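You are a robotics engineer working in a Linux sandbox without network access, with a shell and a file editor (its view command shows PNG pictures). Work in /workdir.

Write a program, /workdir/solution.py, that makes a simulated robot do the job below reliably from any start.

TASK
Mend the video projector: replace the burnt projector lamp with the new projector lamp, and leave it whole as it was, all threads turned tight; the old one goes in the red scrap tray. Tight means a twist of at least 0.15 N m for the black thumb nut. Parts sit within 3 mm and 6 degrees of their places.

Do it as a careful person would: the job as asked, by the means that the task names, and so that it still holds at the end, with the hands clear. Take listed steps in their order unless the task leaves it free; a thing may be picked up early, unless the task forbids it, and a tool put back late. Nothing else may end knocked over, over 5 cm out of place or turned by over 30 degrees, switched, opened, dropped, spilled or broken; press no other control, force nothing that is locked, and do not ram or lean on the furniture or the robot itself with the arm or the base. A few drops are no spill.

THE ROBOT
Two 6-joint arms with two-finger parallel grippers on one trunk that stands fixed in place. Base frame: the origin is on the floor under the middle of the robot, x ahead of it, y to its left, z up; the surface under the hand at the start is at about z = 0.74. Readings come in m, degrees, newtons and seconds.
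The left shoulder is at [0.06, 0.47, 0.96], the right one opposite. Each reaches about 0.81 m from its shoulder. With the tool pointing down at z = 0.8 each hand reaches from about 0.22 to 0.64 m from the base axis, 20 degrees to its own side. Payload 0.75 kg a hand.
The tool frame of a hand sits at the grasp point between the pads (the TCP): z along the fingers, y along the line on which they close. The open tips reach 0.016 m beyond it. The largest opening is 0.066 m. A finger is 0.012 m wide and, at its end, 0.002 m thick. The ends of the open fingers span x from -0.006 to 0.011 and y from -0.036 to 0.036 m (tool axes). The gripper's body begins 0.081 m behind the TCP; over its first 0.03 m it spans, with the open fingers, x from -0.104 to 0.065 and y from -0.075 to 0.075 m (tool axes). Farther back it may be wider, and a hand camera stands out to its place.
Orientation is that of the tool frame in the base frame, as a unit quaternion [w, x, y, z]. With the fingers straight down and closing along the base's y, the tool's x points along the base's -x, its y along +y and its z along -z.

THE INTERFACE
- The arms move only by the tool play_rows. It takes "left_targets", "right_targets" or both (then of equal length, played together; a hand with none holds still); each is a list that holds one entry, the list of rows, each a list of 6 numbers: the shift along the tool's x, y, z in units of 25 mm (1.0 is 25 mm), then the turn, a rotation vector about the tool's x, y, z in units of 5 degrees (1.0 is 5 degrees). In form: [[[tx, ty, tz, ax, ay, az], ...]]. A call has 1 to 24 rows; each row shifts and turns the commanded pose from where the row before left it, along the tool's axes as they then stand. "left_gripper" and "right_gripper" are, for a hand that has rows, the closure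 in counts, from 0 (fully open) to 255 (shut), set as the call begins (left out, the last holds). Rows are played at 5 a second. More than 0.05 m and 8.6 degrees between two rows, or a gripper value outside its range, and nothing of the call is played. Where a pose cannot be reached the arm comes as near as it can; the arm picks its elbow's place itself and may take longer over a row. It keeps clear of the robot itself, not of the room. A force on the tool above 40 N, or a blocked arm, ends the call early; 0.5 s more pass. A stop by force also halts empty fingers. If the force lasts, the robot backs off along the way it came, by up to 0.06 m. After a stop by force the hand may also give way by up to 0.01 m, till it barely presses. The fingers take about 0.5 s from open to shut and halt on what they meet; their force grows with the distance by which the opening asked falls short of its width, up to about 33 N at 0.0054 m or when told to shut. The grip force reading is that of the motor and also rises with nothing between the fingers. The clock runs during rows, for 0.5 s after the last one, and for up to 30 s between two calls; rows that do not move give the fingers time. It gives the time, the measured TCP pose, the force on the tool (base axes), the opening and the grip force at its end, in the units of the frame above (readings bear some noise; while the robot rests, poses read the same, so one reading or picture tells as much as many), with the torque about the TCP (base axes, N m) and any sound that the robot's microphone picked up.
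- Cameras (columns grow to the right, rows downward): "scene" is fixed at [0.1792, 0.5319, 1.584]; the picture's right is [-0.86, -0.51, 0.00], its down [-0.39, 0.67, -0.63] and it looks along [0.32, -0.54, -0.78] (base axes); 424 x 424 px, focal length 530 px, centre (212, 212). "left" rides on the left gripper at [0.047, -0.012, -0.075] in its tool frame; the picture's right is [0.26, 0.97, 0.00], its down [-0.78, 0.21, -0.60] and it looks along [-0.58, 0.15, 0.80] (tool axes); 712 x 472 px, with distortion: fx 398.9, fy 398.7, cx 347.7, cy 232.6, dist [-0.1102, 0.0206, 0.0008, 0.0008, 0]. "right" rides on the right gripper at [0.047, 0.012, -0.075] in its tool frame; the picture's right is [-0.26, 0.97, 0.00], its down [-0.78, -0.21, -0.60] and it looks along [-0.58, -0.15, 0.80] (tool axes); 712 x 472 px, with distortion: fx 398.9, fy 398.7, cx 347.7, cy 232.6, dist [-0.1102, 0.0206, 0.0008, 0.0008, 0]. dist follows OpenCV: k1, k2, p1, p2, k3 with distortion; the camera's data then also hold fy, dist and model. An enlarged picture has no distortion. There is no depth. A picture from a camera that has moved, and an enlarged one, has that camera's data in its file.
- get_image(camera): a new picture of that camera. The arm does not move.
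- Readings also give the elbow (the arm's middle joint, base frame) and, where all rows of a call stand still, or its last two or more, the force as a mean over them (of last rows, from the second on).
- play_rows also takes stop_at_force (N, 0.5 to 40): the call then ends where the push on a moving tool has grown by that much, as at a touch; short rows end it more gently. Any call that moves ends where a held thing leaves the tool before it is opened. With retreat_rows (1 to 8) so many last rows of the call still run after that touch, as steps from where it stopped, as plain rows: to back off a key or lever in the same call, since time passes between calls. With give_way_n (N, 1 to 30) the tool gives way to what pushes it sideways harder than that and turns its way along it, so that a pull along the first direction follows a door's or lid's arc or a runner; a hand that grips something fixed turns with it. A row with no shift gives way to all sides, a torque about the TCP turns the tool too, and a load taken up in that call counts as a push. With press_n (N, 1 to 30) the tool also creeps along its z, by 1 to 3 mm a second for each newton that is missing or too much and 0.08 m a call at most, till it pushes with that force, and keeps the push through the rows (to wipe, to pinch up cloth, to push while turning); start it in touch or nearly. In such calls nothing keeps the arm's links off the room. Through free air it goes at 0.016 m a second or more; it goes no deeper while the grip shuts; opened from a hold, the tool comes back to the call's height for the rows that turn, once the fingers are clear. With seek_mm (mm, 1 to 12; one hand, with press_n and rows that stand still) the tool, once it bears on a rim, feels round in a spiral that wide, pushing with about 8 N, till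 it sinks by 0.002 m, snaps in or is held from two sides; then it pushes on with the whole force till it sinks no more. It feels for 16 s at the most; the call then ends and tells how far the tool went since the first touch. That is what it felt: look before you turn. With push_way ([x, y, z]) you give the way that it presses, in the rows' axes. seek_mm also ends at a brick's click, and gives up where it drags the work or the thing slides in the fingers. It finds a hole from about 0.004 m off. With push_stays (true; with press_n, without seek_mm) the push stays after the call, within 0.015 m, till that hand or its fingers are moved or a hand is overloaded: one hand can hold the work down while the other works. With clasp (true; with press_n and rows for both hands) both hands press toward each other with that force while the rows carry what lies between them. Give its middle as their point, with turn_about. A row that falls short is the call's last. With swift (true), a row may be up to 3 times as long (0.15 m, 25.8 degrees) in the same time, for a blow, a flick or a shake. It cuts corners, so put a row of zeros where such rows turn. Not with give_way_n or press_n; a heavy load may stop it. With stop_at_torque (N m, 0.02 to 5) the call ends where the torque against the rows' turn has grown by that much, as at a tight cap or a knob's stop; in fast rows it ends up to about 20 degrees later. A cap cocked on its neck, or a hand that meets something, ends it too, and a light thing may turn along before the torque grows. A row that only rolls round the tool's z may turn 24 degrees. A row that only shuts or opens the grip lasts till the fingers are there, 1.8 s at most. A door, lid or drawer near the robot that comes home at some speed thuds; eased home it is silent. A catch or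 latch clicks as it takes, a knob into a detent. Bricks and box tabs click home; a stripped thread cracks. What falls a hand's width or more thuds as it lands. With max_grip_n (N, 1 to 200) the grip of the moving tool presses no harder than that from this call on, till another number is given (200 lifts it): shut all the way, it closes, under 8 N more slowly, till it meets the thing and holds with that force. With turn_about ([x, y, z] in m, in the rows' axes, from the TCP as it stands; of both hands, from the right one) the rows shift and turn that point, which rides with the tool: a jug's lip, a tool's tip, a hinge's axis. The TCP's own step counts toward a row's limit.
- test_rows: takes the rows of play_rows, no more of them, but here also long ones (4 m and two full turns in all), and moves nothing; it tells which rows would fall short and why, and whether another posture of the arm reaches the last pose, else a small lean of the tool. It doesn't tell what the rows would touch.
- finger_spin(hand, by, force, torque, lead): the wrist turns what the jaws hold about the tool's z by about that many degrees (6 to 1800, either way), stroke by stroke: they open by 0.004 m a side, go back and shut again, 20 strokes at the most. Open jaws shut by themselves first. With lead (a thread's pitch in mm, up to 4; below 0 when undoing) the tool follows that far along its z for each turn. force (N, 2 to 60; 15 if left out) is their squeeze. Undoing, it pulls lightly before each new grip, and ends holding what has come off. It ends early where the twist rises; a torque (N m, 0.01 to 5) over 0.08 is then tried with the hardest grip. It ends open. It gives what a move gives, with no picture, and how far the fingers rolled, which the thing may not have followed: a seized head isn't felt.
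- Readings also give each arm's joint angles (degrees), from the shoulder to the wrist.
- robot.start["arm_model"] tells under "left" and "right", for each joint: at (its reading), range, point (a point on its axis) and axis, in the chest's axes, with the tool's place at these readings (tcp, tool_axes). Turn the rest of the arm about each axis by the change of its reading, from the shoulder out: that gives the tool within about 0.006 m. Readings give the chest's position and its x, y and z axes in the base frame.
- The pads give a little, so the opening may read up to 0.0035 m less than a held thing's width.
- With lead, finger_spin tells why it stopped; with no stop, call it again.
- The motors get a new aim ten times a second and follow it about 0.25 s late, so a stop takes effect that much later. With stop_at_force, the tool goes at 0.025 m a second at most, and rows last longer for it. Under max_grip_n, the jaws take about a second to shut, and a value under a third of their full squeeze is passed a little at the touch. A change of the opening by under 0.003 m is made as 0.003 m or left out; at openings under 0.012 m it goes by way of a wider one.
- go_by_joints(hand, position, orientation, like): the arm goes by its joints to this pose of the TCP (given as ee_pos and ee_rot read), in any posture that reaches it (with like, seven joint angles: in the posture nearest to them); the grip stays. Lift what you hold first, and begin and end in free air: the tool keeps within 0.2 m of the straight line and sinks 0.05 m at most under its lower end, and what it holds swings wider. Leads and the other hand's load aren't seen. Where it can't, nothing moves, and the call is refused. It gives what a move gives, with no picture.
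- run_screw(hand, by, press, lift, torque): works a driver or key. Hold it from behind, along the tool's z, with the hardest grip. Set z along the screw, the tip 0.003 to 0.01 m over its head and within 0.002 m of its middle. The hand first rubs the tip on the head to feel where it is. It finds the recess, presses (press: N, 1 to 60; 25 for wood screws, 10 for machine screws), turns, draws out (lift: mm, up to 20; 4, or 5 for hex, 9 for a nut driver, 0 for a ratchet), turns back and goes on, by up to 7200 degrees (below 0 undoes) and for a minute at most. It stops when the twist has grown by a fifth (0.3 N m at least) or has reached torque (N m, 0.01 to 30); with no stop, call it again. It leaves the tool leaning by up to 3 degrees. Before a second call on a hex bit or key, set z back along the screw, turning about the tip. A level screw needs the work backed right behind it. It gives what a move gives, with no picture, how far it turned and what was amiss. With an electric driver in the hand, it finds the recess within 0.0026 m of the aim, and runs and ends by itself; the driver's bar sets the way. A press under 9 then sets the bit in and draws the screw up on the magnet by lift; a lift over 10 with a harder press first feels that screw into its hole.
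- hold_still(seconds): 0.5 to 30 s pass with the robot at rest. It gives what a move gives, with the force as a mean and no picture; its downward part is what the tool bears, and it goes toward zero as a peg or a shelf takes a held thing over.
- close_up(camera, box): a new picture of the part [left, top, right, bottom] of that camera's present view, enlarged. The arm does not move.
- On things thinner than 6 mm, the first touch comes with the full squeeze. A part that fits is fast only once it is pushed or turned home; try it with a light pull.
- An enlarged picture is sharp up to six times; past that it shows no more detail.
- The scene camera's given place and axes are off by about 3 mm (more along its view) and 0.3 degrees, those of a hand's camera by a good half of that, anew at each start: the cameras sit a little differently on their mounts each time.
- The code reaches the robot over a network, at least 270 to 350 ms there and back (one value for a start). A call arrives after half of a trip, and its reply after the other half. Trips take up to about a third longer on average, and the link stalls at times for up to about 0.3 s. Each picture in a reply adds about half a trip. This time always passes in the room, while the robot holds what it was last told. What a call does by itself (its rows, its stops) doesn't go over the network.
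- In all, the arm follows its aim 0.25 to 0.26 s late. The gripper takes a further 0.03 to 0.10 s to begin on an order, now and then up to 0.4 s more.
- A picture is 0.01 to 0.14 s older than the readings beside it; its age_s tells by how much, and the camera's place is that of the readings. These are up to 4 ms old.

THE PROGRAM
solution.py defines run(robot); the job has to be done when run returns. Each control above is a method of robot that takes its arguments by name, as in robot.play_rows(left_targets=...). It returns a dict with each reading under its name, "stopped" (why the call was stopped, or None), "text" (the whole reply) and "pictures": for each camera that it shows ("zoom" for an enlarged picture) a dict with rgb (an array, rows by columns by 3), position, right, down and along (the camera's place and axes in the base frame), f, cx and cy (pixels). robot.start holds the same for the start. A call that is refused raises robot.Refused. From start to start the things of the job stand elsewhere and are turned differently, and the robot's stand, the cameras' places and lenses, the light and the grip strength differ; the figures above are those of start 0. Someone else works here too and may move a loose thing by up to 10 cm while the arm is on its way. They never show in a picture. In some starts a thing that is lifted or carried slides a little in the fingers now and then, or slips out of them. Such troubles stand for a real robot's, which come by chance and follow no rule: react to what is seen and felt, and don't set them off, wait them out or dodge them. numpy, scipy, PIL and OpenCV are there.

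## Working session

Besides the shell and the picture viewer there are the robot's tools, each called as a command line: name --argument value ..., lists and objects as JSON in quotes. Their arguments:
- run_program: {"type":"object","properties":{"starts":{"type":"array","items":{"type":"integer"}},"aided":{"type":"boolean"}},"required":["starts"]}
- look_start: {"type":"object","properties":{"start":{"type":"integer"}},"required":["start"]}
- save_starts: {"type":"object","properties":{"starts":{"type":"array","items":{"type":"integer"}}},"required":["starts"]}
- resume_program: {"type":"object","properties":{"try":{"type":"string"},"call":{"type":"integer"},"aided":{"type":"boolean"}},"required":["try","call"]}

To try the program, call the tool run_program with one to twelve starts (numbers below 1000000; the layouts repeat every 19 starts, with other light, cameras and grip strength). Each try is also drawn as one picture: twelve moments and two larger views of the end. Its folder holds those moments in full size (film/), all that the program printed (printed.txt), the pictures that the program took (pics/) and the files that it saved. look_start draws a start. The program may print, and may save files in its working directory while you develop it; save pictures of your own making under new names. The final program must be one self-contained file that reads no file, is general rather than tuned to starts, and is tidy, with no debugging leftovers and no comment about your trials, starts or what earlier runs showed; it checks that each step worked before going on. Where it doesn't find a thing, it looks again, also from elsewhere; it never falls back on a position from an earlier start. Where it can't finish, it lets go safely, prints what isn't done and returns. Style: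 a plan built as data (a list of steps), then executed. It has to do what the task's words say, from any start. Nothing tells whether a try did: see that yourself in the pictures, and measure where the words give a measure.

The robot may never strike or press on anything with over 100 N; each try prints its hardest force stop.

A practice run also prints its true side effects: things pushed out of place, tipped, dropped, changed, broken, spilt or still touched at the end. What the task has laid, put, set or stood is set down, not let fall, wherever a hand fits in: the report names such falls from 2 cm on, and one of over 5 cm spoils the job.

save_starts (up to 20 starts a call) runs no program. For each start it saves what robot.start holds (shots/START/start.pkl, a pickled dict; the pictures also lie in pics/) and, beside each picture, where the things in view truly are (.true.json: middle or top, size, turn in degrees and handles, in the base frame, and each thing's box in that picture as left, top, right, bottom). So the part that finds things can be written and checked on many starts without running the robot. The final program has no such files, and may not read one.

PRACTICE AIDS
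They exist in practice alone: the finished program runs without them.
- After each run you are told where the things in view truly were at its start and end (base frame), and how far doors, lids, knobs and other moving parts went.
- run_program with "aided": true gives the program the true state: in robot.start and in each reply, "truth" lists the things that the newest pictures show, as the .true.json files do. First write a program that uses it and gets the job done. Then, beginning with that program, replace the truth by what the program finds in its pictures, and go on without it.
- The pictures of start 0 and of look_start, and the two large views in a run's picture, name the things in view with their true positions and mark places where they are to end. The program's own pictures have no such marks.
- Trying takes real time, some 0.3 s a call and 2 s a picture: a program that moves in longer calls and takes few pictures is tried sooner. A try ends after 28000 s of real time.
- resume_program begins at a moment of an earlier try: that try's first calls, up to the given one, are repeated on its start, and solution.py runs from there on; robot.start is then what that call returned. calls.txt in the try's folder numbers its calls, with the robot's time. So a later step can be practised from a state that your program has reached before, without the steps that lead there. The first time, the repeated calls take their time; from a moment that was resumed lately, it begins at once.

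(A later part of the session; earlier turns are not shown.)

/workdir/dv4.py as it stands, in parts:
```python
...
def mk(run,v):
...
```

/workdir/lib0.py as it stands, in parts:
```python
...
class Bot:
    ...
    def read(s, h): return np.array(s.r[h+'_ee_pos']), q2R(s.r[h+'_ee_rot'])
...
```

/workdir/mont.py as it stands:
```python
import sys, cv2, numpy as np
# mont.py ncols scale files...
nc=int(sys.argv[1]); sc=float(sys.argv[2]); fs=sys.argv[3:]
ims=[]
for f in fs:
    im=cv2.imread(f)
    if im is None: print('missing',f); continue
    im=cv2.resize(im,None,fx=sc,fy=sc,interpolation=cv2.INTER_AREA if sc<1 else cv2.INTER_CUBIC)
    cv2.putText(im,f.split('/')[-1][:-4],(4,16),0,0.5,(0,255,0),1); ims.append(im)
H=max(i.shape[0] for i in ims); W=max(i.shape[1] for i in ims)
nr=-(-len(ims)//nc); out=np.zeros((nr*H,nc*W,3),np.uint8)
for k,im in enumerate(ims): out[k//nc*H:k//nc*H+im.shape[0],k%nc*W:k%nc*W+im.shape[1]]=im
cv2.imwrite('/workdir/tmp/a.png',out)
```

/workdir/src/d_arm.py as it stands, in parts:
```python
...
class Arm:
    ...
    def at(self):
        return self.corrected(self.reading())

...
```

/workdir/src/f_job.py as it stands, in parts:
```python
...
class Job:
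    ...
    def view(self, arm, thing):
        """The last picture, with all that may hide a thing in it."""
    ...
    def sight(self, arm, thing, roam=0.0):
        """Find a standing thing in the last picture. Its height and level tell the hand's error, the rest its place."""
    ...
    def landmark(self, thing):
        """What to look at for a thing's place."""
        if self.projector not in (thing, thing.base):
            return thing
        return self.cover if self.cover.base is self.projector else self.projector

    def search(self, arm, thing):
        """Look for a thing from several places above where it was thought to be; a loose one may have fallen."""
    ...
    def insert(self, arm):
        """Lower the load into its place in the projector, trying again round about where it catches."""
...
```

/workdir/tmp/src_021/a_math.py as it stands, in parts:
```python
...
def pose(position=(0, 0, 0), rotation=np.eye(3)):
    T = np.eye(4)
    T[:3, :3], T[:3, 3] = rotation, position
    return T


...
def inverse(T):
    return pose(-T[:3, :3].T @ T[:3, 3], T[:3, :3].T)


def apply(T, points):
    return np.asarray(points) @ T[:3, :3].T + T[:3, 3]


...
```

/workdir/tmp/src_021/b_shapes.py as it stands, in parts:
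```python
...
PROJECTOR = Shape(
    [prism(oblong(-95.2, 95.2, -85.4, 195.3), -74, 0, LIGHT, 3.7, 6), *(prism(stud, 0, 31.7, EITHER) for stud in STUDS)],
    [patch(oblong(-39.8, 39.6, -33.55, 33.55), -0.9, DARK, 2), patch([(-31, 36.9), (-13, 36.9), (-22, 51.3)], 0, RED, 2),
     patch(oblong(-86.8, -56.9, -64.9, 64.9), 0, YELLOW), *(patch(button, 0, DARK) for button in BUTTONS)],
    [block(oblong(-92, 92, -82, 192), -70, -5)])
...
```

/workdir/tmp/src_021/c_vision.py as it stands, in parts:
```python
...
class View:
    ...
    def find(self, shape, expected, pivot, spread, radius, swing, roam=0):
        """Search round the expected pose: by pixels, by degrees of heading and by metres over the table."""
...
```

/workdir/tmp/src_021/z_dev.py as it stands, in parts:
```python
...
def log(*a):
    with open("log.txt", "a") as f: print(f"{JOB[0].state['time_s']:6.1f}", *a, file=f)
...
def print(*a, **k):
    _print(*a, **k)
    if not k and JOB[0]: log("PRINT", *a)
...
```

View /workdir/tmp/a.png

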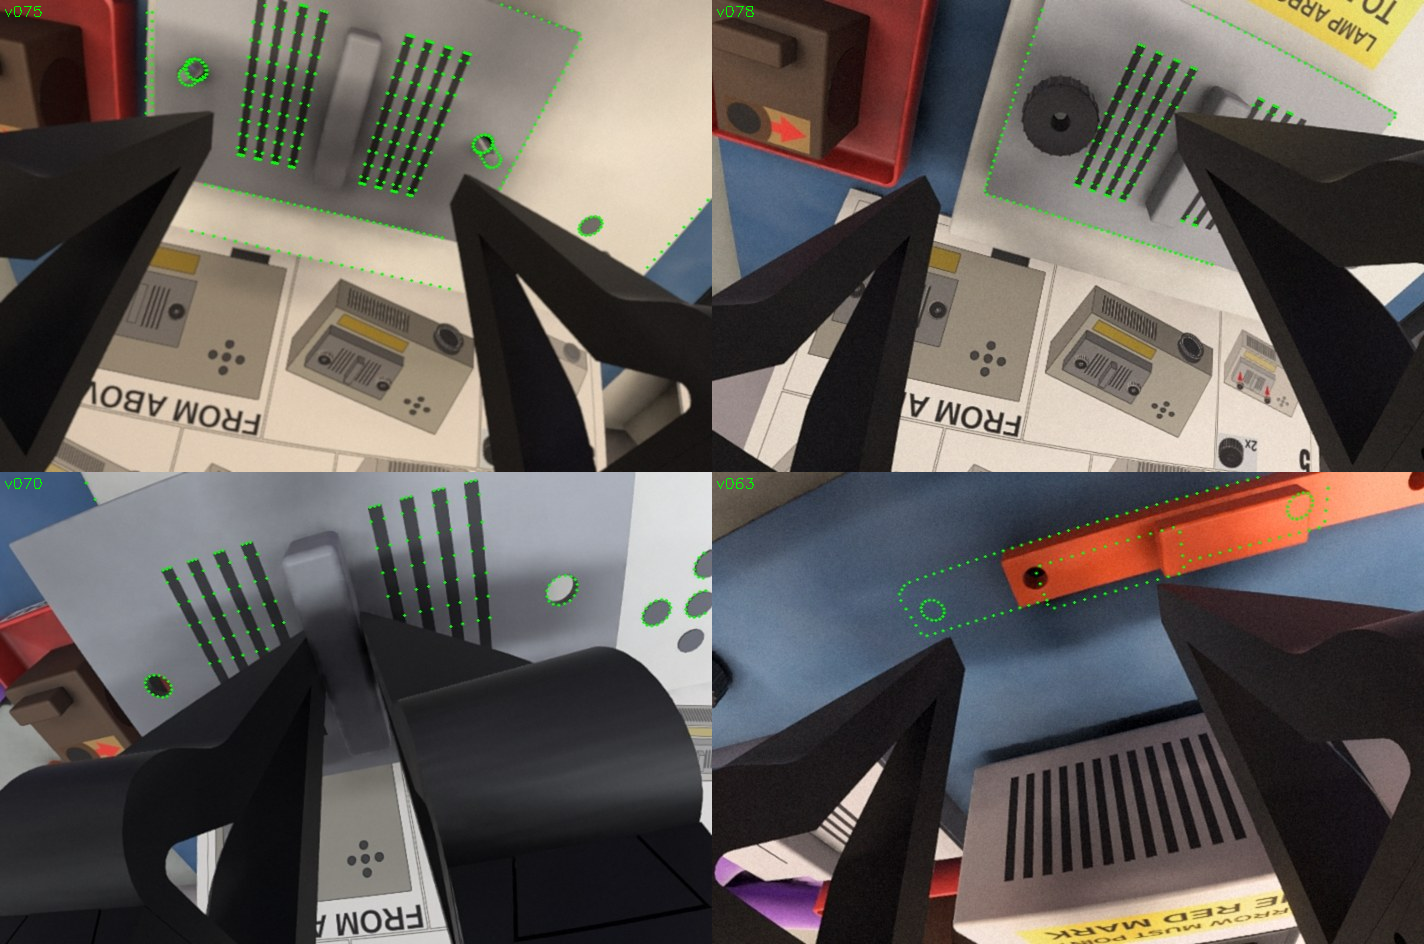

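```bash
cd /workdir && cat > stats.py <<'E'
import glob,sys,re
for r in sorted(glob.glob(f'runs/{sys.argv[1]}_start*')):
    L=open(r+'/log.txt').read().split('\n'); steps=[]; 
    for l in L:
        if '=====' in l: steps.append([l])
        elif steps and l: steps[-1].append(l)
    out=[]
    for s in steps:
        i=int(s[0].split()[2]); t=float(s[-1].split()[0])-float(s[0].split()[0])
        n=sum('  sink' in l for l in s); f=sum('FAIL' in l for l in s); u=sum('settle False' in l for l in s)
        out.append(f"{i}:{t:.0f}/{n}"+('F%d'%f if f else '')+('u%d'%u if u else ''))
    print(r.split('start')[1],' '.join(out))
E
python3 stats.py 021; grep -l "937.2 v078" runs/021*/log.txt; grep -h "stands \(new\|bar\|cover\)" runs/021*/log.txt | cut -c13-100
```

```text
100 0:28/0F3 1:176/9 2:43/2 3:159/8 4:44/2 5:43/2 6:41/2 7:112/4 8:69/2 9:58/2 10:52/2F1 11:49/2 12:237/11
101 0:21/0 1:148/8 2:42/2 3:154/8 4:45/2 5:43/2 6:43/2 7:56/2 8:124/4 9:58/2 10:56/2 11:48/2 12:133/7 13:59/2 14:239/11
102 0:20/0 1:146/8 2:43/2 3:156/8 4:45/2 5:42/2 6:43/2 7:60/2 8:132/4 9:56/2 10:57/2F1 11:49/2 12:232/11
104 0:40/0F6 1:218/12 2:44/2 3:155/8 4:42/2 5:49/2 6:44/2 7:57/2 8:69/2 9:60/2 10:161/8u1 11:48/2 12:231/11
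105 0:40/0F6 1:146/8 2:43/2 3:184/9 4:45/2 5:51/2 6:41/2 7:55/2 8:150/5 9:57/2 10:54/2 11:54/2 12:262/12
106 0:19/0 1:139/8 2:41/2 3:154/8 4:42/2 5:40/2 6:44/2 7:58/2 8:70/2 9:68/2 10:212/10 11:51/2F1 12:130/7 13:57/2 14:129/7 15:9/0
108 0:20/0 1:146/8 2:43/2 3:156/8 4:43/2 5:42/2 6:44/2 7:53/2 8:121/4 9:56/2 10:74/3 11:49/2 12:149/8 13:52/2 14:233/11
109 0:19/0 1:144/8 2:42/2 3:171/9 4:41/2 5:46/2 6:67/3 7:53/2 8:124/4 9:81/2F2u1 10:93/5 11:47/2 12:130/7 13:72/3 14:131/7 15:9/0
113 0:21/0 1:151/8 2:43/2 3:217/11 4:45/2 5:42/2 6:42/2 7:56/2 8:125/4 9:61/2 10:59/2 11:50/2 12:137/7 13:61/2 14:167/8 15:6/0
114 0:42/0F6 1:148/8 2:40/2 3:155/8 4:43/2 5:45/2 6:44/2 7:55/2 8:132/4 9:59/2 10:62/2 11:49/2 12:129/7 13:55/2 14:234/11
115 0:18/0 1:146/8 2:43/2 3:163/8 4:41/2 5:49/2 6:50/2 7:98/4 8:126/4 9:59/2 10:51/2 11:50/2 12:137/7 13:55/2 14:233/11
117 0:19/0 1:142/8 2:39/2 3:148/8 4:42/2 5:46/2 6:41/2 7:58/2 8:152/5 9:56/2 10:50/2 11:50/2 12:243/11
runs/021_start106/log.txt
stands new lamp 1.00/93 [-0.1  0.2 -0.7][ 0.2 -0.1  0.8]
stands bar 0.87/134 [-0.4  0.9 -0.2][ 0.1 -0.6  0.1]
stands cover 0.97/226 [ 0.5  0.3 -1.1][ 0.9 -0.6  0.3]
stands new lamp 1.00/95 [ 0.6  0.4 -0.5][-0.2  0.1  0.0]
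stands bar 0.88/136 [-0.3 -0.7  0.2][-0.0 -0.3  0.4]
stands cover 0.97/229 [-1.0 -1.2 -0.1][0.1 0.1 0.1]
stands new lamp 1.00/102 [ 0.7  0.1 -0.7][-0.2  0.1 -0.1]
stands bar 0.87/134 [-0.4 -0.7  0.4][-0.2 -0.4  0.3]
stands cover 0.96/211 [ 1.0  0.7 -0.1][ 0.0 -0.0  0.0]
stands new lamp 1.00/97 [-0.2 -0.2 -1.0][ 0.1  0.0 -0.8]
stands bar 0.88/136 [0.2 0.8 0.3][ 0.1 -0.3 -0.5]
stands cover 0.94/186 [ 0.6 -0.7  0.5][-0.1  0.3 -0.2]
stands new lamp 1.00/92 [ 0.3  0.4 -0.7][-0.2  0.0 -0.1]
stands bar 0.89/137 [0.7 0.8 0.1][-0.3 -0.3 -0.1]
stands cover 0.96/214 [ 0.9  0.3 -1.1][-0.1 -0.0  0.2]
stands new lamp 1.00/103 [-0.5  0.0 -0.9][ 0.0 -0.0 -0.1]
stands bar 0.86/131 [-0.2 -0.3  0.3][-0.0 -0.3  0.4]
stands cover 0.96/198 [ 0.0 -0.9 -0.4][ 0.1 -0.3  0.9]
stands new lamp 1.00/99 [ 0.4 -0.5 -0.9][-0.0 -0.1 -0.4]
stands bar 0.85/131 [ 0.0 -0.7  0.4][-0.1 -0.3  0.3]
stands cover 0.96/225 [ 0.7 -1.0  0.1][-0.0  0.0  0.0]
stands new lamp 1.00/99 [-0.1  0.1 -0.7][-0.1  0.0 -0.6]
stands bar 0.83/128 [0.1 0.6 0.4][-0.1 -0.4 -0.6]
stands cover 0.95/206 [ 0.9 -0.9  0.1][-0.1 -0.0 -0.1]
stands new lamp 1.00/94 [ 0.6  0.5 -0.7][-0.2  0.2  0.1]
stands bar 0.82/127 [-0.2 -0.6  0.2][-0.4 -0.2 -0.1]
stands cover 0.98/216 [-0.9  0.9 -0.2][0.0 0.1 0.0]
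stands new lamp 1.00/103 [ 0.7  0.4 -0.6][-0.2  0.1 -0.1]
stands bar 0.85/131 [ 0.4 -0.8  0.2][-0.0 -0.3  0.3]
stands cover 0.94/189 [ 1.0  1.1 -0.2][ 0.1  0.0 -0.0]
stands new lamp 1.00/88 [ 0.7  0.7 -0.6][-0.2  0.1 -0.0]
stands bar 0.86/132 [0.2 0.6 0.1][-0.1 -0.5  0.0]
stands cover 0.96/207 [ 1.2  1.4 -0.5][ 0.1  0.2 -0.2]
stands new lamp 1.00/103 [ 0.6  0.6 -0.7][-0.2 -0.0 -0.0]
stands bar 0.84/130 [ 0.6 -0.7  0.2][-0.0 -0.1 -0.1]
stands cover 0.97/231 [-0.4  0.6 -0.3][0.2 0.0 0.1]
```

```bash
cd /workdir && for s in 106 104 109; do echo == $s; awk '/===== 10/{f=1} /===== 11/{f=0} f' runs/021_start$s/log.txt | cut -c8-150 | grep -v "grip\|settle True"; done
```

```text
== 106
===== 10 fit ['cover']
v060 sight l cover 1.00/276 1.00/276 OK err [ 3.4  2.2 -0.5][-2.1  0.4  0.2] moved [-0.0 -0.0] 0.0
v061 sight l cover 0.99/249 0.99/249 OK err [3.4 2.2 0.1][-1.8  0.3  0.2] moved [-0.7 -0.5] -0.3
  sink 3 [-0.6 -0.5 -1.6][-0.4  0.4 -0.2] F [0.3, -1.1, 1.8]
v062 load cover 0.98/190 change [ 0.5  0.0 -0.1][-0.1  0.1 -0.1]
v063 sight l projector 0.98/53 0.98/53 OK err [ 3.4  2.2 -5.9][-1.8  0.3  0.2] moved [ 1.8 -2.7] 1.1
v063 load cover 1.00/143 change [0.0 0.0 0.0][0.0 0.0 0.0]
v064 load cover 1.00/143 change [0.0 0.0 0.0][0.0 0.0 0.0]
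v064 sight l projector 0.99/74 0.99/74 OK err [ 3.4  2.2 -6.1][-1.8  0.3  0.2] moved [-0.8 -0.2] -0.2
  sink 7 [ 0.4 -0.3  8.6][-0.1 -1.3  0.1] F [1.8, -2.9, 12.6]
v065 load cover 1.00/143 change [0.0 0.0 0.0][0.0 0.0 0.0]
v065 sight l projector 0.80/61 0.80/61 OK err [ 3.4  2.2 -6.0][-1.8  0.3  0.2] moved [-0.3 -0.6] 0.0
  sink 8 [ 3.9 -0.8  8.6][-0.8 -1.7  0.4] F [0.2, -1.8, 14.9]
v066 load cover 1.00/143 change [ 0.0  0.6 -0.1][-1.1  0.1  0.1]
v066 sight l projector 0.89/67 0.88/66 OK err [ 3.4  2.2 -6.1][-1.8  0.3  0.2] moved [-0.2  0.7] -0.2
  sink 5 [ 0.1 -0.4  8.6][-0.1 -0.6 -0.0] F [3.3, -5.7, 7.4]
v067 load cover 0.99/142 change [0.0 0.0 0.0][0.0 0.0 0.0]
v067 sight l projector 0.99/73 0.95/70 OK err [ 3.4  2.2 -6.2][-1.8  0.3  0.2] moved [-0.2 -0.2] -0.1
  sink 6 [ 0.7 -0.4  8.2][-0.3 -0.0  0.5] F [1.7, -2.7, 8.8]
v068 load cover 0.99/141 change [0.0 0.0 0.0][0.0 0.0 0.0]
v068 sight l projector 0.91/68 0.89/67 OK err [ 3.4  2.2 -6.1][-1.8  0.3  0.2] moved [-0.1  0.2] -0.1
  sink 5 [ 2.1 -0.5  8.5][-0.0 -1.4 -0.2] F [2.4, -5.0, 11.2]
v069 load cover 0.99/142 change [0.0 0.0 0.0][0.0 0.0 0.0]
v069 sight l projector 0.97/72 0.97/72 OK err [ 3.4  2.2 -6.1][-1.8  0.3  0.2] moved [-0.4 -0.1] -0.1
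  sink 7 [ 2.7 -1.9  8.0][-1.2 -0.8  0.4] F [1.2, -3.2, 11.6]
v070 load cover 1.00/140 change [0.0 0.0 0.0][0.0 0.0 0.0]
v070 sight l projector 0.91/68 0.91/68 OK err [ 3.4  2.2 -6.0][-1.8  0.3  0.2] moved [-0.2 -0.4] -0.0
  sink 8 [ 1.4 -2.7  7.9][-1.5 -0.5 -0.1] F [1.5, -3.4, 10.3]
v071 load cover 0.99/138 change [0.0 0.0 0.0][0.0 0.0 0.0]
v071 sight l projector 0.95/75 0.96/76 OK err [ 3.4  2.2 -6.0][-1.8  0.3  0.2] moved [-0.2  0.4] -0.1
  sink 4 [ 0.8 -0.8  8.2][ 0.3 -0.5  0.1] F [-0.8, 1.7, 7.7]
v072 load cover 1.00/140 change [0.0 0.0 0.0][0.0 0.0 0.0]
v072 sight l projector 0.96/72 0.97/73 OK err [ 3.4  2.2 -6.1][-1.8  0.3  0.2] moved [0.4 0.2] 0.1
  sink 9 [-1.1  1.4 -4.8][ 0.2 -0.3  0.7] F [1.4, -0.8, 2.2]
v073 sight l cover 0.94/256 0.94/257 OK err [ 3.4  2.2 -0.1][-2.3  0.1  0.2] moved [0.5 2.2] 0.7
v073 sight l projector 0.77/104 0.78/105 OK err [3.4 2.2 0.0][-2.7 -0.0  0.1] moved [-0.1  0.5] -1.0
v073 stands cover 0.96/198 [ 0.0 -0.9 -0.4][ 0.1 -0.3  0.9]
== 104
===== 10 fit ['cover']
v068 sight l cover 1.00/281 1.00/281 OK err [ 7.0  3.3 -0.5][ 4.4  1.5 -6.0] moved [ 0.5 -0.0] 0.0
v069 sight l cover 0.99/234 0.99/234 OK err [ 7.0  3.3 -0.6][ 4.2  1.6 -6.0] moved [0.3 1.0] 0.4
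  sink 3 [-1.1  2.2 -1.1][-0.4 -0.0  0.6] F [0.2, 1.9, 2.5]
v070 load cover 0.99/175 change [-0.5  0.3 -0.0][-0.6 -0.4  0.5]
  !! play_rows stopped in row 8 (left hand): the held thing left the tool; the commanded pose is now the measured one [] 
PRINT Trouble: the left arm was stopped in row 8 (left hand): the held thing left the tool; the commanded pose is now the measured one.
v071 sight l cover 1.00/239 1.00/239 OK err [ 7.0  3.3 -0.3][ 4.4  1.6 -6.0] moved [-8.7 -0.1] 2.0
v072 sight l cover 0.98/231 0.98/231 OK err [ 7.0  3.3 -0.7][ 4.2  1.7 -6.0] moved [0.9 0.9] 0.3
  sink 3 [-0.3  1.2  0.9][0.7 0.1 0.1] F [-0.6, -0.4, 2.2]
v073 load cover 0.98/180 change [ 0.0 -0.1  0.3][ 0.1 -0.3 -0.2]
v074 sight l projector 0.96/46 0.96/46 OK err [7.0 3.3 4.0][ 4.2  1.7 -6.0] moved [-4.3  1.1] -1.3
v074 load cover 0.99/136 change [0.0 0.0 0.0][0.0 0.0 0.0]
v075 load cover 1.00/137 change [0.0 0.0 0.0][0.0 0.0 0.0]
v075 sight l projector 0.99/74 0.99/74 OK err [7.0 3.3 4.1][ 4.2  1.7 -6.0] moved [0.7 1.1] 0.5
  sink 4 [ 1.5 -0.4 16.3][-1.0 -0.2  0.1] F [6.1, -8.1, 7.2]
v076 load cover 0.99/134 change [-0.3 -0.9 -0.3][ 1.8 -0.3  0.1]
v076 sight l projector 1.00/70 1.00/70 OK err [7.0 3.3 4.0][ 4.2  1.7 -6.0] moved [0.2 0.0] 0.2
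  sink 6 [ 0.4  0.7 12.2][ 0.0 -0.7 -0.4] F [4.0, -5.1, 11.1]
v077 load cover 1.00/133 change [-2.2  0.1 -0.6][-0.1 -3.8  0.2]
v077 sight l projector 1.00/66 1.00/66 OK err [7.0 3.3 4.0][ 4.2  1.7 -6.0] moved [ 0.4 -0.3] -0.2
  sink 2 [ 0.6 -0.8 17.9][-0.4  0.3 -0.1] F [9.4, -12.3, 6.8]
v078 load cover 0.98/131 change [-0.1  1.0  0.1][-2.0 -0.0 -1.3]
v078 sight l projector 1.00/46 0.96/45 OK err [7.0 3.3 3.4][ 4.2  1.7 -6.0] moved [1.5 0.8] -0.2
  settle False 9 [-1.7  0.9  1.0][-0.4  0.8  0.1]
  sink 3 [ 2.1 -1.9 19.6][-1.3 -0.2 -0.0] F [8.3, -10.6, 10.3]
v079 load cover 0.99/132 change [-0.1  0.2 -0.1][-0.5 -0.1  0.7]
v079 sight l projector 1.00/59 1.00/59 OK err [7.0 3.3 2.9][ 4.2  1.7 -6.0] moved [-0.5 -0.2] 0.5
  sink 7 [ 0.7 -0.4 12.4][-0.3 -0.6 -0.0] F [1.9, -0.6, 11.0]
v080 load cover 0.98/128 change [-0.4 -1.2 -0.8][ 2.3 -0.6  0.2]
v080 sight l projector 1.00/68 1.00/68 OK err [7.0 3.3 2.8][ 4.2  1.7 -6.0] moved [-0.1 -0.6] 0.1
  sink 5 [ 0.9 -0.9  3.6][ 0.3 -0.1 -0.2] F [5.0, -6.3, 8.7]
v081 sight l cover 0.96/257 0.96/258 OK err [ 7.0  3.3 -1.2][ 4.6  1.8 -6.0] moved [ 2.4 -3.0] -0.1
v081 sight l projector 0.83/111 0.83/111 OK err [ 7.0  3.3 -0.8][ 4.9  1.8 -6.0] moved [-0.3  0.8] 0.2
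v081 stands cover 0.94/186 [ 0.6 -0.7  0.5][-0.1  0.3 -0.2]
== 109
===== 10 fit ['cover']
v072 sight r cover 1.00/283 1.00/283 OK err [-4.3  2.6 -0.1][ 3.7 -0.4  0.3] moved [-0.8 -0.0] 0.1
v073 sight r cover 1.00/238 1.00/238 OK err [-4.3  2.6  0.3][ 3.5 -0.5  0.3] moved [-0.3  0.1] 0.3
  sink 3 [-0.3 -0.1 -0.1][-0.0 -0.5  0.3] F [-0.1, 0.2, 1.1]
v074 load cover 0.98/176 change [ 0.5  0.2 -0.2][-0.3  0.0  0.1]
v075 sight r projector 1.00/68 1.00/67 OK err [-4.3  2.6  2.0][ 3.5 -0.5  0.3] moved [ 2.6 -1.2] 0.1
v075 load cover 1.00/135 change [0.0 0.0 0.0][0.0 0.0 0.0]
v076 load cover 1.00/135 change [0.0 0.0 0.0][0.0 0.0 0.0]
v076 sight r projector 1.00/60 1.00/60 OK err [-4.3  2.6  1.9][ 3.5 -0.5  0.3] moved [-0.6 -0.3] 0.3
  sink 3 [ 0.5  0.9 16.0][-0.0 -0.6  0.2] F [4.7, 5.9, 7.3]
v077 load cover 1.00/134 change [-0.0 -0.4 -0.0][ 0.7  0.0 -0.2]
v077 sight r projector 0.98/49 1.00/49 OK err [-4.3  2.6  1.8][ 3.5 -0.5  0.3] moved [0.2 0.2] 0.0
  sink 5 [ 1.5  0.4 15.5][1.0 0.1 0.1] F [5.2, 5.5, 9.4]
v078 load cover 1.00/134 change [ 0.0 -0.5 -0.2][0.9 0.1 0.1]
v078 sight r projector 1.00/72 1.00/72 OK err [-4.3  2.6  2.3][ 3.5 -0.5  0.3] moved [-0.3 -0.6] 0.0
  sink 3 [ 1.3  1.1 16.5][ 0.9 -0.4 -0.2] F [4.6, 7.3, 6.7]
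v079 load cover 0.99/133 change [0.0 0.0 0.0][0.0 0.0 0.0]
v079 sight r projector 1.00/71 1.00/71 OK err [-4.3  2.6  2.3][ 3.5 -0.5  0.3] moved [-0.2  0.6] 0.1
  sink 7 [-0.7  2.2  1.2][ 0.2 -0.4  0.3] F [3.1, 6.3, 9.2]
v080 sight r cover 0.97/282 0.97/282 OK err [-4.3  2.6  1.1][ 4.0 -0.7  0.4] moved [-0.1  0.7] -0.6
v080 sight r projector 0.76/92 0.76/92 OK err [-4.3  2.6  1.3][ 4.2 -0.6  0.3] moved [-1.1  1.0] 0.1
v080 stands cover 0.95/206 [ 0.9 -0.9  0.1][-0.1 -0.0 -0.1]
```

```bash
cd /workdir && python3 mont.py 2 1.0 runs/021_start106/v063.jpg runs/021_start106/v064.jpg runs/021_start104/v074.jpg runs/021_start104/v075.jpg runs/021_start109/v075.jpg runs/021_start109/v076.jpg; cat dv4.py; for s in 100 101 102 104 105 106 108 109 113 114 115 117; do echo == $s $(awk '/===== 10/{f=1} /===== 11/{f=0} f' runs/021_start$s/log.txt | grep "sight\|grip" | cut -c8-150 | sed 's/ OK err/ /; s/moved.*//' | awk '/grip/{g=$0; next} {print $4, $5, $6, $7,$8,$9,$10 ";"} END{print g}' | sed -n '2,4p;$p'); done
```

```text
import sys,pickle,json,glob,os
exec(''.join(open(f'/workdir/src/{f}.py').read() for f in ('a_math','b_shapes','c_vision','d_arm','e_things','f_job')))
np.set_printoptions(precision=2, suppress=True, linewidth=200, floatmode="fixed")
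def ld(f):
    d=pickle.load(open(f,'rb')); d['pic']['rgb']=cv2.imdecode(d['pic']['rgb'],1); return d
def reading(st,side): return pose(st[side+'_ee_pos'], Rotation.from_quat(np.roll(st[side+'_ee_rot'],-1)).as_matrix())
def toolview(pic,st,side): return View(pic,inverse(reading(st,side))@camera_of(pic))
def gam(im,g=0.5): return (255*(im/255.)**g).astype(np.uint8)

def mk(run,v):
    d=ld(f'{run}/v{v:03d}.pkl')
    class R: pass
    r=R(); r.start=pickle.load(open(f'/workdir/shots/0/start.pkl','rb')); j=Job(r); j.state.update(d['state']); j.picture=d['pic']; sn=d['snap']; j.board=sn['board']
    for a in j.arms: a.__dict__.update(sn['arms'][a.side]); a.load=j.things.get(a.load)
    if '019_' in run:
        for a in j.arms: a.believe(nudged(a.reading(),a.error))
    names={**j.things,**{a.side:a for a in j.arms},None:None}
    for n,(b,T,w) in sn['things'].items(): j.things[n].base,j.things[n].local,j.things[n].width=names[b],T,w
    return j,names.get(d['camera'])
== 100 cover 1.00/258 1.00/258 [9.6 2.0 0.4][-3.7 -1.3; projector 0.92/60 0.92/60 [ 9.6 2.0 -6.3][-3.7; projector 0.89/55 0.92/57 [ 9.6 2.0 -6.4][-3.7; grip cover ('left', 0, 0)
== 101 cover 1.00/254 1.00/254 [-1.9 16.9 -0.1][-1.2 -2.1; projector 1.00/63 1.00/63 [-1.9 16.9 -1.6][-1.2 -2.1; projector 1.00/33 1.00/33 [-1.9 16.9 -1.7][-1.2 -2.1; grip cover ('right', 0, 0)
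== 102 cover 1.00/251 1.00/251 [4.9 8.5 0.5][ 1.0; projector 1.00/58 1.00/58 [4.9 8.5 0.9][ 1.0; projector 0.11/6 1.00/36 FAIL err [4.9 8.5; grip cover ('right', 0, 0)
== 104 cover 0.99/234 0.99/234 [ 7.0 3.3 -0.6][; cover 1.00/239 1.00/239 [ 7.0 3.3 -0.3][; cover 0.98/231 0.98/231 [ 7.0 3.3 -0.7][; grip cover ('left', 12, 0)
== 105 cover 1.00/260 1.00/260 [-3.8 -1.2 0.3][1.5 0.9; projector 1.00/69 1.00/69 [-3.8 -1.2 2.2][1.5 0.9; projector 1.00/57 1.00/57 [-3.8 -1.2 2.1][1.5 0.9; grip cover ('right', 6, 0)
== 106 cover 0.99/249 0.99/249 [3.4 2.2 0.1][-1.8 0.3; projector 0.98/53 0.98/53 [ 3.4 2.2 -5.9][-1.8; projector 0.99/74 0.99/74 [ 3.4 2.2 -6.1][-1.8; grip cover ('left', 12, 0)
== 108 cover 1.00/253 1.00/253 [-4.2 4.9 0.7][ 1.1; projector 1.00/66 1.00/66 [-4.2 4.9 1.5][ 1.1; projector 1.00/50 1.00/50 [-4.2 4.9 1.4][ 1.1; grip cover ('right', 0, 0)
== 109 cover 1.00/238 1.00/238 [-4.3 2.6 0.3][ 3.5; projector 1.00/68 1.00/67 [-4.3 2.6 2.0][ 3.5; projector 1.00/60 1.00/60 [-4.3 2.6 1.9][ 3.5; grip cover ('right', 9, 0)
== 113 cover 1.00/247 1.00/247 [ 8.9 -2.1 -0.7][-0.3; projector 1.00/65 1.00/65 [ 8.9 -2.1 -0.4][-0.3; projector 1.00/58 1.00/58 [ 8.9 -2.1 -0.5][-0.3; grip cover ('right', 6, 0)
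== 114 cover 0.99/248 1.00/249 [1.1 1.4 0.8][ 1.1; projector 0.87/65 0.87/65 [ 1.1 1.4 -0.0][; projector 1.00/70 1.00/70 [1.1 1.4 0.3][ 1.1; grip cover ('right', 9, 0)
== 115 cover 1.00/242 1.00/242 [-2.5 -2.7 -0.3][-2.0 0.8; projector 1.00/72 1.00/72 [-2.5 -2.7 -0.6][-2.0 0.8; projector 1.00/61 1.00/61 [-2.5 -2.7 -0.7][-2.0 0.8; grip cover ('right', 6, 0)
== 117 cover 1.00/249 1.00/249 [ 2.7 -0.7 -0.1][-1.6; projector 1.00/63 1.00/63 [ 2.7 -0.7 -0.8][-1.6; projector 1.00/49 1.00/49 [ 2.7 -0.7 -1.4][-1.6; grip cover ('right', 0, 0)
```

View /workdir/tmp/a.png

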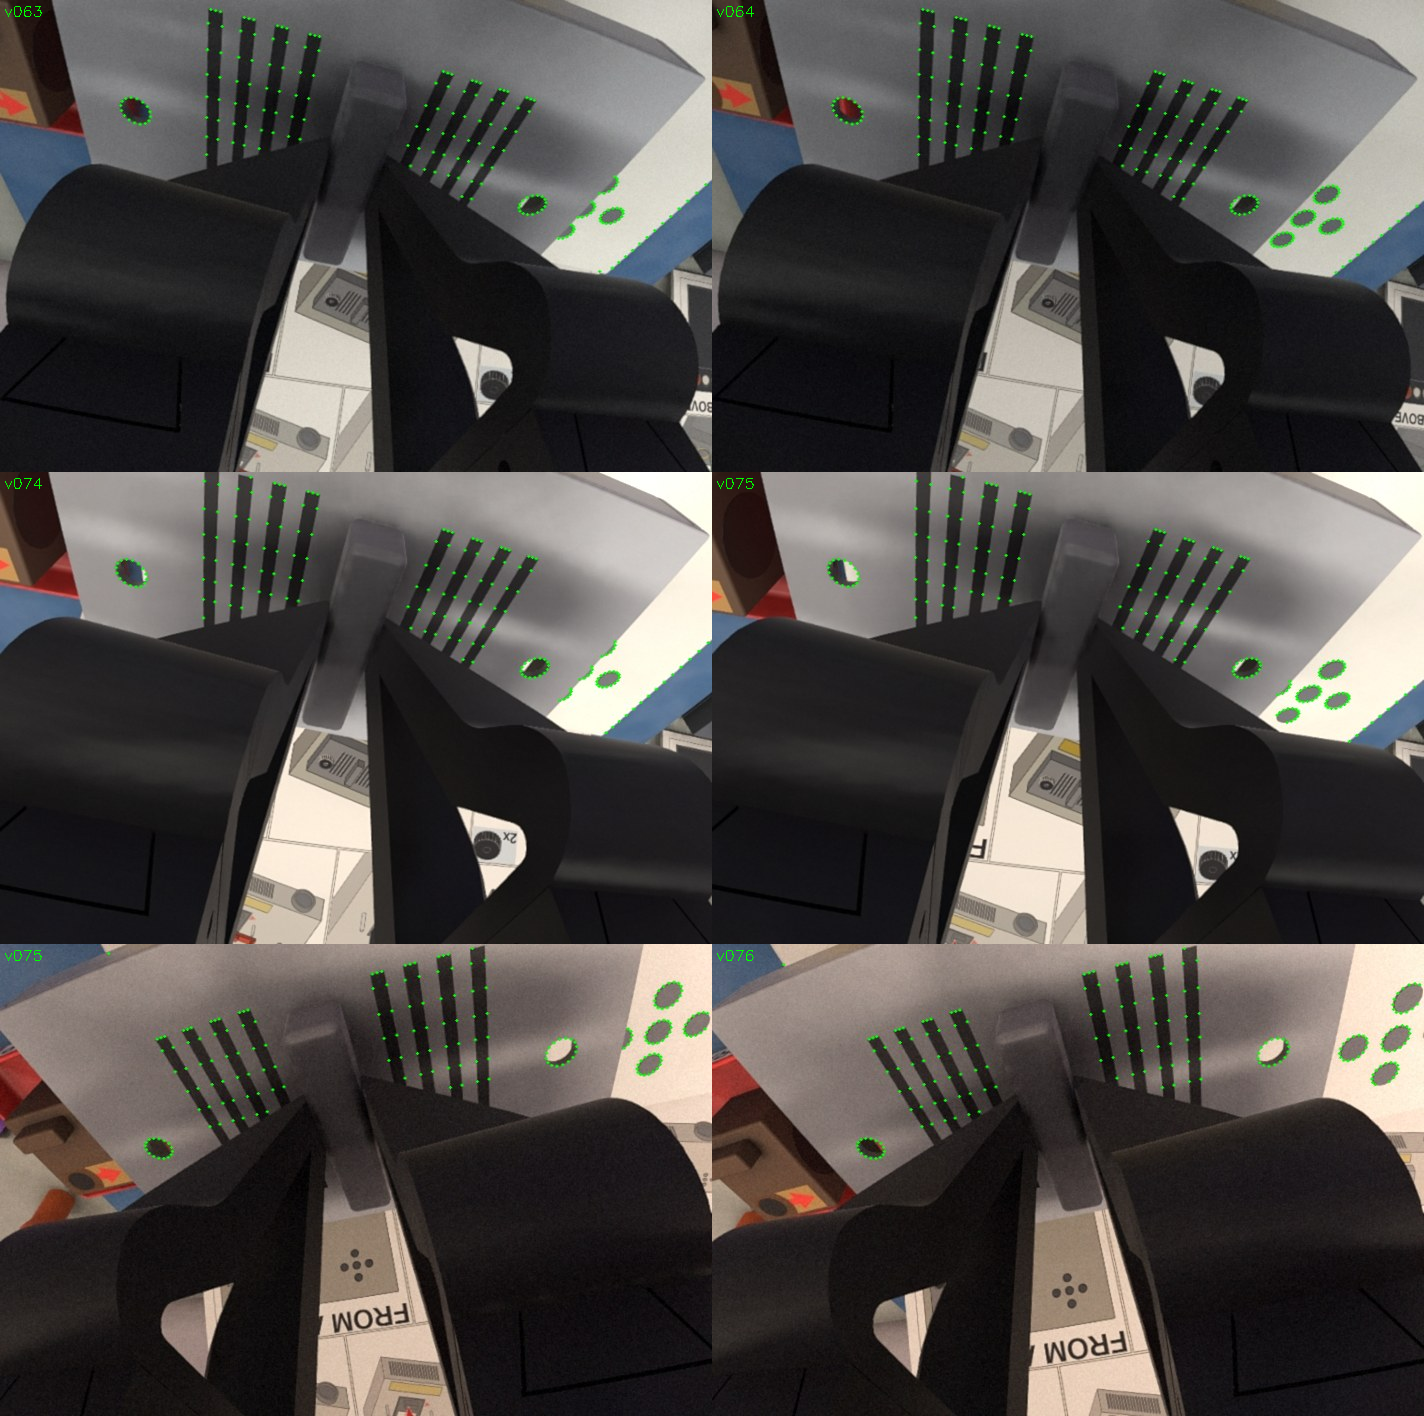

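```bash
cd /workdir && cat > tmp/cov.py <<'E'
import sys; sys.path.insert(0,'/workdir')
from dv4 import *
import re
def studs(T): return apply(T,[(0,-.056,.033),(0,.056,.033)])
for r in sorted(glob.glob('runs/021_start*')):
    L=open(r+'/log.txt').read().split('\n')
    a=[i for i,l in enumerate(L) if '===== 10' in l][0]; b=[i for i,l in enumerate(L) if '===== 11' in l][0]
    S=L[a:b]
    after=int(re.search(r'v(\d+) stands cover',' '.join(S)).group(1))
    j,arm=mk(r,after); j.sight(arm,j.cover); j.sight(arm,j.projector)
    good=arm.error.copy(); P=j.projector.at()
    # last unloaded sighting of the projector by this arm
    prev=[l for l in L[:a] if re.search(rf'sight {arm.side[0]} projector .*OK',l)] or [l for l in L[:a] if re.search(rf'sight {arm.side[0]} cover .*OK',l) and float(l.split()[0])<450]
    v=int(re.search(r'v(\d+)',prev[-1]).group(1)); j2,a2=mk(r,v); j2.sight(a2,j2.landmark(j2.projector)); last=a2.error.copy()
    out=[]
    for name,err,zs in (('now',None,None),('ideal',good,0.05),('ideal z1',good,1),('last',last,0.05)):
        j,arm=mk(r,after-1)
        if err is None:
            j.sight(arm,j.projector); seen=j.projector.at()
        else:
            arm.error=err.copy(); hand=arm.at(); view=j.view(arm,j.projector)
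            seen,share,count=view.find(PROJECTOR,P,pose(hand[:3,3]),(5,5,zs,0.02,0.02,1),16,0)
        rel=inverse(arm.at())@seen
        arm.error=good; rel0=inverse(arm.at())@P
        d=(studs(arm.at()@rel)-studs(P))*1e3
        out.append(f"{name} "+' '.join(f"({x:4.1f},{y:4.1f})" for x,y,z in d)+f" z{d[:,2].mean():4.1f}")
    print(r[-3:],arm.side[0],' | '.join(out), 'dtilt',np.degrees(last-good)[3:5])
E
python3 tmp/cov.py
```

```text
100 l now (-2.9,-3.5) (-1.7,-3.4) z 7.6 | ideal ( 2.1, 2.6) ( 2.8, 2.6) z 0.0 | ideal z1 ( 2.0, 2.1) ( 2.5, 2.1) z 0.5 | last (-0.0,-0.4) ( 0.7,-0.4) z-0.7 dtilt [-1.37 -0.22]
101 r now (-0.3,-0.1) ( 0.0,-0.1) z 0.9 | ideal ( 1.6, 0.1) ( 1.0, 0.1) z 0.0 | ideal z1 ( 0.6,-0.2) ( 0.4,-0.2) z 0.5 | last ( 1.2,-0.6) ( 0.6,-0.6) z-0.0 dtilt [-0.10  0.25]
102 r now ( 0.7,-0.6) ( 0.2,-0.6) z-0.2 | ideal ( 1.0, 0.9) ( 0.6, 0.9) z 0.0 | ideal z1 ( 0.4, 0.9) ( 0.2, 0.9) z 0.2 | last ( 1.3, 0.5) ( 0.5, 0.5) z-0.3 dtilt [-0.04  0.25]
104 l now (-2.0, 2.7) (-1.8, 2.7) z-3.6 | ideal (-2.0, 0.5) (-2.4, 0.5) z-0.0 | ideal z1 (-1.9, 0.7) (-2.3, 0.7) z-0.1 | last (-2.4,-0.9) (-3.0,-0.9) z 1.3 dtilt [ 0.24 -0.25]
105 r now ( 1.9, 0.6) ( 1.5, 0.6) z-1.6 | ideal ( 0.1, 0.3) ( 0.3, 0.3) z-0.0 | ideal z1 (-0.1, 1.1) ( 0.5, 1.1) z-0.7 | last ( 0.8, 2.0) ( 1.2, 2.0) z-1.6 dtilt [0.35 0.03]
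106 l now (-0.5,-3.4) (-1.1,-3.4) z 6.1 | ideal ( 1.1, 0.2) ( 0.9, 0.2) z 0.0 | ideal z1 ( 0.9,-0.3) ( 0.7,-0.3) z 0.4 | last ( 0.2, 0.2) ( 0.3, 0.2) z-0.3 dtilt [-0.47  0.42]
108 r now ( 1.0,-0.8) ( 0.7,-0.8) z-0.4 | ideal ( 0.2,-0.4) ( 0.3,-0.4) z-0.0 | ideal z1 ( 0.4,-0.4) ( 0.4,-0.4) z-0.1 | last (-0.4,-0.5) (-0.0,-0.5) z 0.1 dtilt [0.06 0.09]
109 r now ( 1.3,-1.3) ( 0.3,-1.3) z-1.0 | ideal (-0.8,-0.6) (-0.8,-0.6) z-0.0 | ideal z1 (-0.3,-0.5) (-0.6,-0.5) z-0.2 | last (-0.2, 0.2) (-0.4, 0.2) z-0.2 dtilt [ 0.39 -0.05]
113 r now (-1.1, 0.1) (-0.8, 0.1) z-0.0 | ideal (-0.6, 0.3) (-0.5, 0.3) z 0.0 | ideal z1 (-1.0, 0.3) (-0.7, 0.3) z 0.1 | last (-0.6, 0.0) (-0.6, 0.0) z-0.4 dtilt [-0.07  0.24]
114 r now (-0.4,-0.4) (-0.5,-0.4) z 0.1 | ideal (-0.1,-0.0) (-0.2,-0.0) z 0.0 | ideal z1 (-0.2,-0.1) (-0.2,-0.1) z 0.0 | last (-0.1,-0.2) (-0.2,-0.2) z-0.3 dtilt [-0.09  0.11]
115 r now ( 0.2, 0.8) ( 0.4, 0.8) z 0.1 | ideal (-0.2, 0.2) ( 0.1, 0.2) z-0.0 | ideal z1 ( 0.2, 0.2) ( 0.3, 0.2) z-0.2 | last ( 0.7, 0.9) ( 0.8, 0.9) z-0.7 dtilt [ 0.17 -0.06]
117 r now (-0.3, 0.2) (-0.1, 0.2) z 0.7 | ideal ( 1.2,-0.1) ( 0.8,-0.1) z 0.0 | ideal z1 ( 0.4,-0.1) ( 0.3,-0.1) z 0.3 | last ( 1.9,-0.1) ( 1.0,-0.1) z-0.3 dtilt [0.13 0.14]
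```

```bash
cd /workdir && cat > tmp/cov.py <<'E'
import sys; sys.path.insert(0,'/workdir')
from dv4 import *
import re
def studs(T): return apply(T,[(0,-.056,.033),(0,.056,.033)])
for r in sorted(glob.glob('runs/021_start*')):
    L=open(r+'/log.txt').read().split('\n')
    a=[i for i,l in enumerate(L) if '===== 10' in l][0]; b=[i for i,l in enumerate(L) if '===== 11' in l][0]
    S=L[a:b]
    after=int(re.search(r'v(\d+) stands cover',' '.join(S)).group(1))
    j,arm=mk(r,after); j.sight(arm,j.cover); j.sight(arm,j.projector)
    good=arm.error.copy(); P=j.projector.at()
    first=int(re.search(r'v(\d+) sight . projector',' '.join(S)).group(1))
    j2,a2=mk(r,first); atpick=a2.error.copy(); P0=j2.projector.at()
    prev=[l for l in L[:a] if re.search(rf'sight {arm.side[0]} projector .*OK',l)] or [l for l in L[:a] if re.search(rf'sight {arm.side[0]} cover .*OK',l) and float(l.split()[0])<450]
    v=int(re.search(r'v(\d+)',prev[-1]).group(1)); j2,a2=mk(r,v); j2.sight(a2,j2.landmark(j2.projector)); last=a2.error.copy()
    out=[]
    for name,err,zs,shape in (('marks',atpick,5,PROJECTOR.marks),('m.5',atpick,0.5,PROJECTOR.marks),('all.3',atpick,0.3,PROJECTOR),('last m',last,0.5,PROJECTOR.marks),('ideal m',good,0.5,PROJECTOR.marks)):
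        j,arm=mk(r,after-1)
        arm.error=err.copy(); hand=arm.at(); view=j.view(arm,j.projector)
        seen,share,count=view.find(shape,P0,pose(hand[:3,3]),(8,8,zs,0.02,0.02,2),24,0)
        rel=inverse(arm.at())@seen
        arm.error=good; 
        d=(studs(arm.at()@rel)-studs(P))*1e3
        out.append(f"{name} {count:2d}"+' '.join(f"({x:4.1f},{y:4.1f})" for x,y,z in [d.mean(0)])+f" z{d[:,2].mean():4.1f}")
    print(r[-3:],arm.side[0],' | '.join(out))
E
python3 tmp/cov.py
```

```text
100 l marks 52( 0.3,-1.1) z 4.8 | m.5 48( 1.6, 2.8) z 0.9 | all.3 48( 1.5, 2.9) z 0.8 | last m 52( 0.3,-0.5) z-0.7 | ideal m 48( 1.6, 2.7) z 0.1
101 r marks 31(-0.5,-0.5) z 1.4 | m.5 31( 0.5, 1.3) z-0.7 | all.3 35( 3.6, 0.3) z-0.7 | last m 31(-0.1,-0.3) z 0.0 | ideal m 31( 0.1, 0.4) z 0.1
102 r marks 34( 0.4,-0.1) z 0.2 | m.5 34( 0.4,-0.0) z 0.1 | all.3  4(-8.3, 1.1) z 0.1 | last m  6(-4.9,-8.5) z-0.4 | ideal m  5(-7.2,-5.3) z-0.0
104 l marks 56(-1.4, 2.2) z-3.4 | m.5 54(-3.5,-1.1) z-0.3 | all.3 59(-3.3,-1.4) z-0.2 | last m 55(-2.3,-0.8) z 1.2 | ideal m 56(-2.0, 0.6) z-0.1
105 r marks 56( 1.4, 0.8) z-1.7 | m.5 56( 0.3,-0.7) z 0.1 | all.3 56( 0.2,-0.7) z 0.1 | last m 56( 0.8, 2.0) z-1.5 | ideal m 56( 0.2, 0.4) z-0.1
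106 l marks 64( 1.0,-0.2) z 3.2 | m.5 62( 2.8, 3.3) z-0.1 | all.3 61( 2.7, 3.5) z-0.1 | last m 64(-0.1, 0.3) z-0.4 | ideal m 64( 0.9, 0.1) z 0.0
108 r marks 47( 1.0,-0.6) z-0.7 | m.5 46( 0.3,-1.5) z 0.4 | all.3 49(-1.0,-1.0) z 0.4 | last m 47( 0.2,-0.7) z 0.1 | ideal m 47( 0.5,-0.5) z-0.0
109 r marks 70( 0.7,-1.0) z-1.2 | m.5 68(-0.7,-2.8) z 0.8 | all.3 68(-0.9,-2.9) z 1.0 | last m 70(-0.6, 0.2) z-0.2 | ideal m 70(-0.5,-0.7) z-0.1
113 r marks 57(-1.0, 0.2) z-0.1 | m.5 57(-1.2,-0.0) z 0.2 | all.3 58(-1.4, 0.0) z 0.2 | last m 57(-1.1, 0.2) z-0.5 | ideal m 57(-1.0, 0.4) z 0.0
114 r marks 70(-0.3,-0.0) z-0.3 | m.5 70(-0.2, 0.1) z-0.5 | all.3 70(-0.1, 0.1) z-0.5 | last m 70(-0.1,-0.2) z-0.3 | ideal m 70(-0.1,-0.1) z 0.0
115 r marks 60( 0.2, 0.6) z 0.3 | m.5 61( 0.5, 1.1) z-0.3 | all.3 62( 1.0, 1.0) z-0.3 | last m 60( 0.5, 1.0) z-0.6 | ideal m 60( 0.2, 0.1) z-0.1
117 r marks 46(-1.0,-0.2) z 1.4 | m.5 47( 0.8, 1.0) z-0.5 | all.3 50( 2.6, 0.5) z-0.5 | last m 46( 0.6, 0.1) z-0.2 | ideal m 46( 0.6,-0.0) z 0.1
```

```bash
cd /workdir && python3 - <<'E'
s=open('tmp/cov.py').read()
a=s.index("    for name,err,zs,shape"); b=s.index("        j,arm=mk(r,after-1)")
s=s[:a]+"    M=PROJECTOR.marks\n    for name,err,zs,ts,shape in (('pick',atpick,1,0.6,M),('pick all',atpick,1,0.6,PROJECTOR),('last5',last,5,0.02,M),('last',last,0.7,0.3,M),('last all',last,0.7,0.3,PROJECTOR)):\n"+s[b:]
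s=s.replace("(8,8,zs,0.02,0.02,2),24,0)","(8,8,zs,ts,ts,1),24,0)")
open('tmp/cov.py','w').write(s)
E
python3 tmp/cov.py
```

```text
100 l pick 52( 1.0, 0.8) z 1.1 | pick all 58( 0.0,-0.4) z 1.2 | last5 52( 0.3,-0.1) z-1.1 | last 52( 0.1,-0.4) z-0.7 | last all 61(-0.7,-0.8) z-0.6
101 r pick 31( 0.5, 0.4) z-0.6 | pick all 33( 1.1,-0.6) z-0.0 | last5 31(-0.1,-0.8) z 0.6 | last 31( 0.1,-0.4) z 0.0 | last all 33( 0.5,-0.8) z 0.2
102 r pick 34( 0.3,-0.0) z 0.1 | pick all  4(-9.7, 0.5) z-0.0 | last5 34(-0.1, 0.1) z 0.4 | last  4(-1.9,-9.6) z-0.4 | last all  3(-9.3, 0.5) z-0.4
104 l pick 56(-2.1, 0.8) z-0.5 | pick all 63(-2.3, 0.5) z-0.5 | last5 56(-1.2, 1.1) z-0.6 | last 56(-2.0,-0.2) z 1.1 | last all 63(-2.0,-0.3) z 1.1
105 r pick 56( 0.5, 0.2) z-0.1 | pick all 58( 0.1, 1.1) z-0.6 | last5 56( 0.4, 1.5) z-0.9 | last 56( 0.6, 1.9) z-1.5 | last all 56( 0.9, 1.7) z-1.4
106 l pick 64( 1.3, 1.2) z 0.2 | pick all 75( 0.8,-0.3) z 0.3 | last5 64( 0.4, 0.8) z-0.9 | last 64( 0.1, 0.4) z-0.4 | last all 75(-0.2,-0.1) z-0.3
108 r pick 47( 0.4,-0.9) z 0.4 | pick all 49( 0.1,-0.5) z 0.0 | last5 47( 0.4,-0.4) z-0.2 | last 47( 0.2,-0.6) z 0.1 | last all 49( 0.1,-0.4) z 0.0
109 r pick 70(-0.4,-1.3) z 0.7 | pick all 70(-0.4,-1.3) z 0.7 | last5 70(-0.8, 0.0) z 0.0 | last 70(-0.7, 0.1) z-0.2 | last all 71(-0.5,-0.1) z-0.0
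113 r pick 57(-1.0,-0.0) z 0.2 | pick all 58(-1.0, 0.1) z 0.1 | last5 57(-0.9, 0.2) z-0.5 | last 57(-0.9, 0.2) z-0.5 | last all 58(-0.7,-0.1) z-0.3
114 r pick 70(-0.1,-0.1) z-0.5 | pick all 70(-0.1,-0.1) z-0.5 | last5 70(-0.0,-0.2) z-0.3 | last 70(-0.0,-0.2) z-0.3 | last all 70(-0.0,-0.2) z-0.3
115 r pick 60( 0.6, 0.7) z-0.3 | pick all 61( 0.6, 0.5) z-0.2 | last5 60( 0.4, 0.6) z-0.3 | last 60( 0.5, 0.8) z-0.6 | last all 61( 0.8, 0.5) z-0.5
117 r pick 47(-0.0, 0.0) z-0.3 | pick all 49( 0.4,-0.4) z-0.0 | last5 46(-0.2,-0.5) z 0.7 | last 46( 0.3,-0.1) z-0.2 | last all 48( 0.7,-0.3) z-0.1
```

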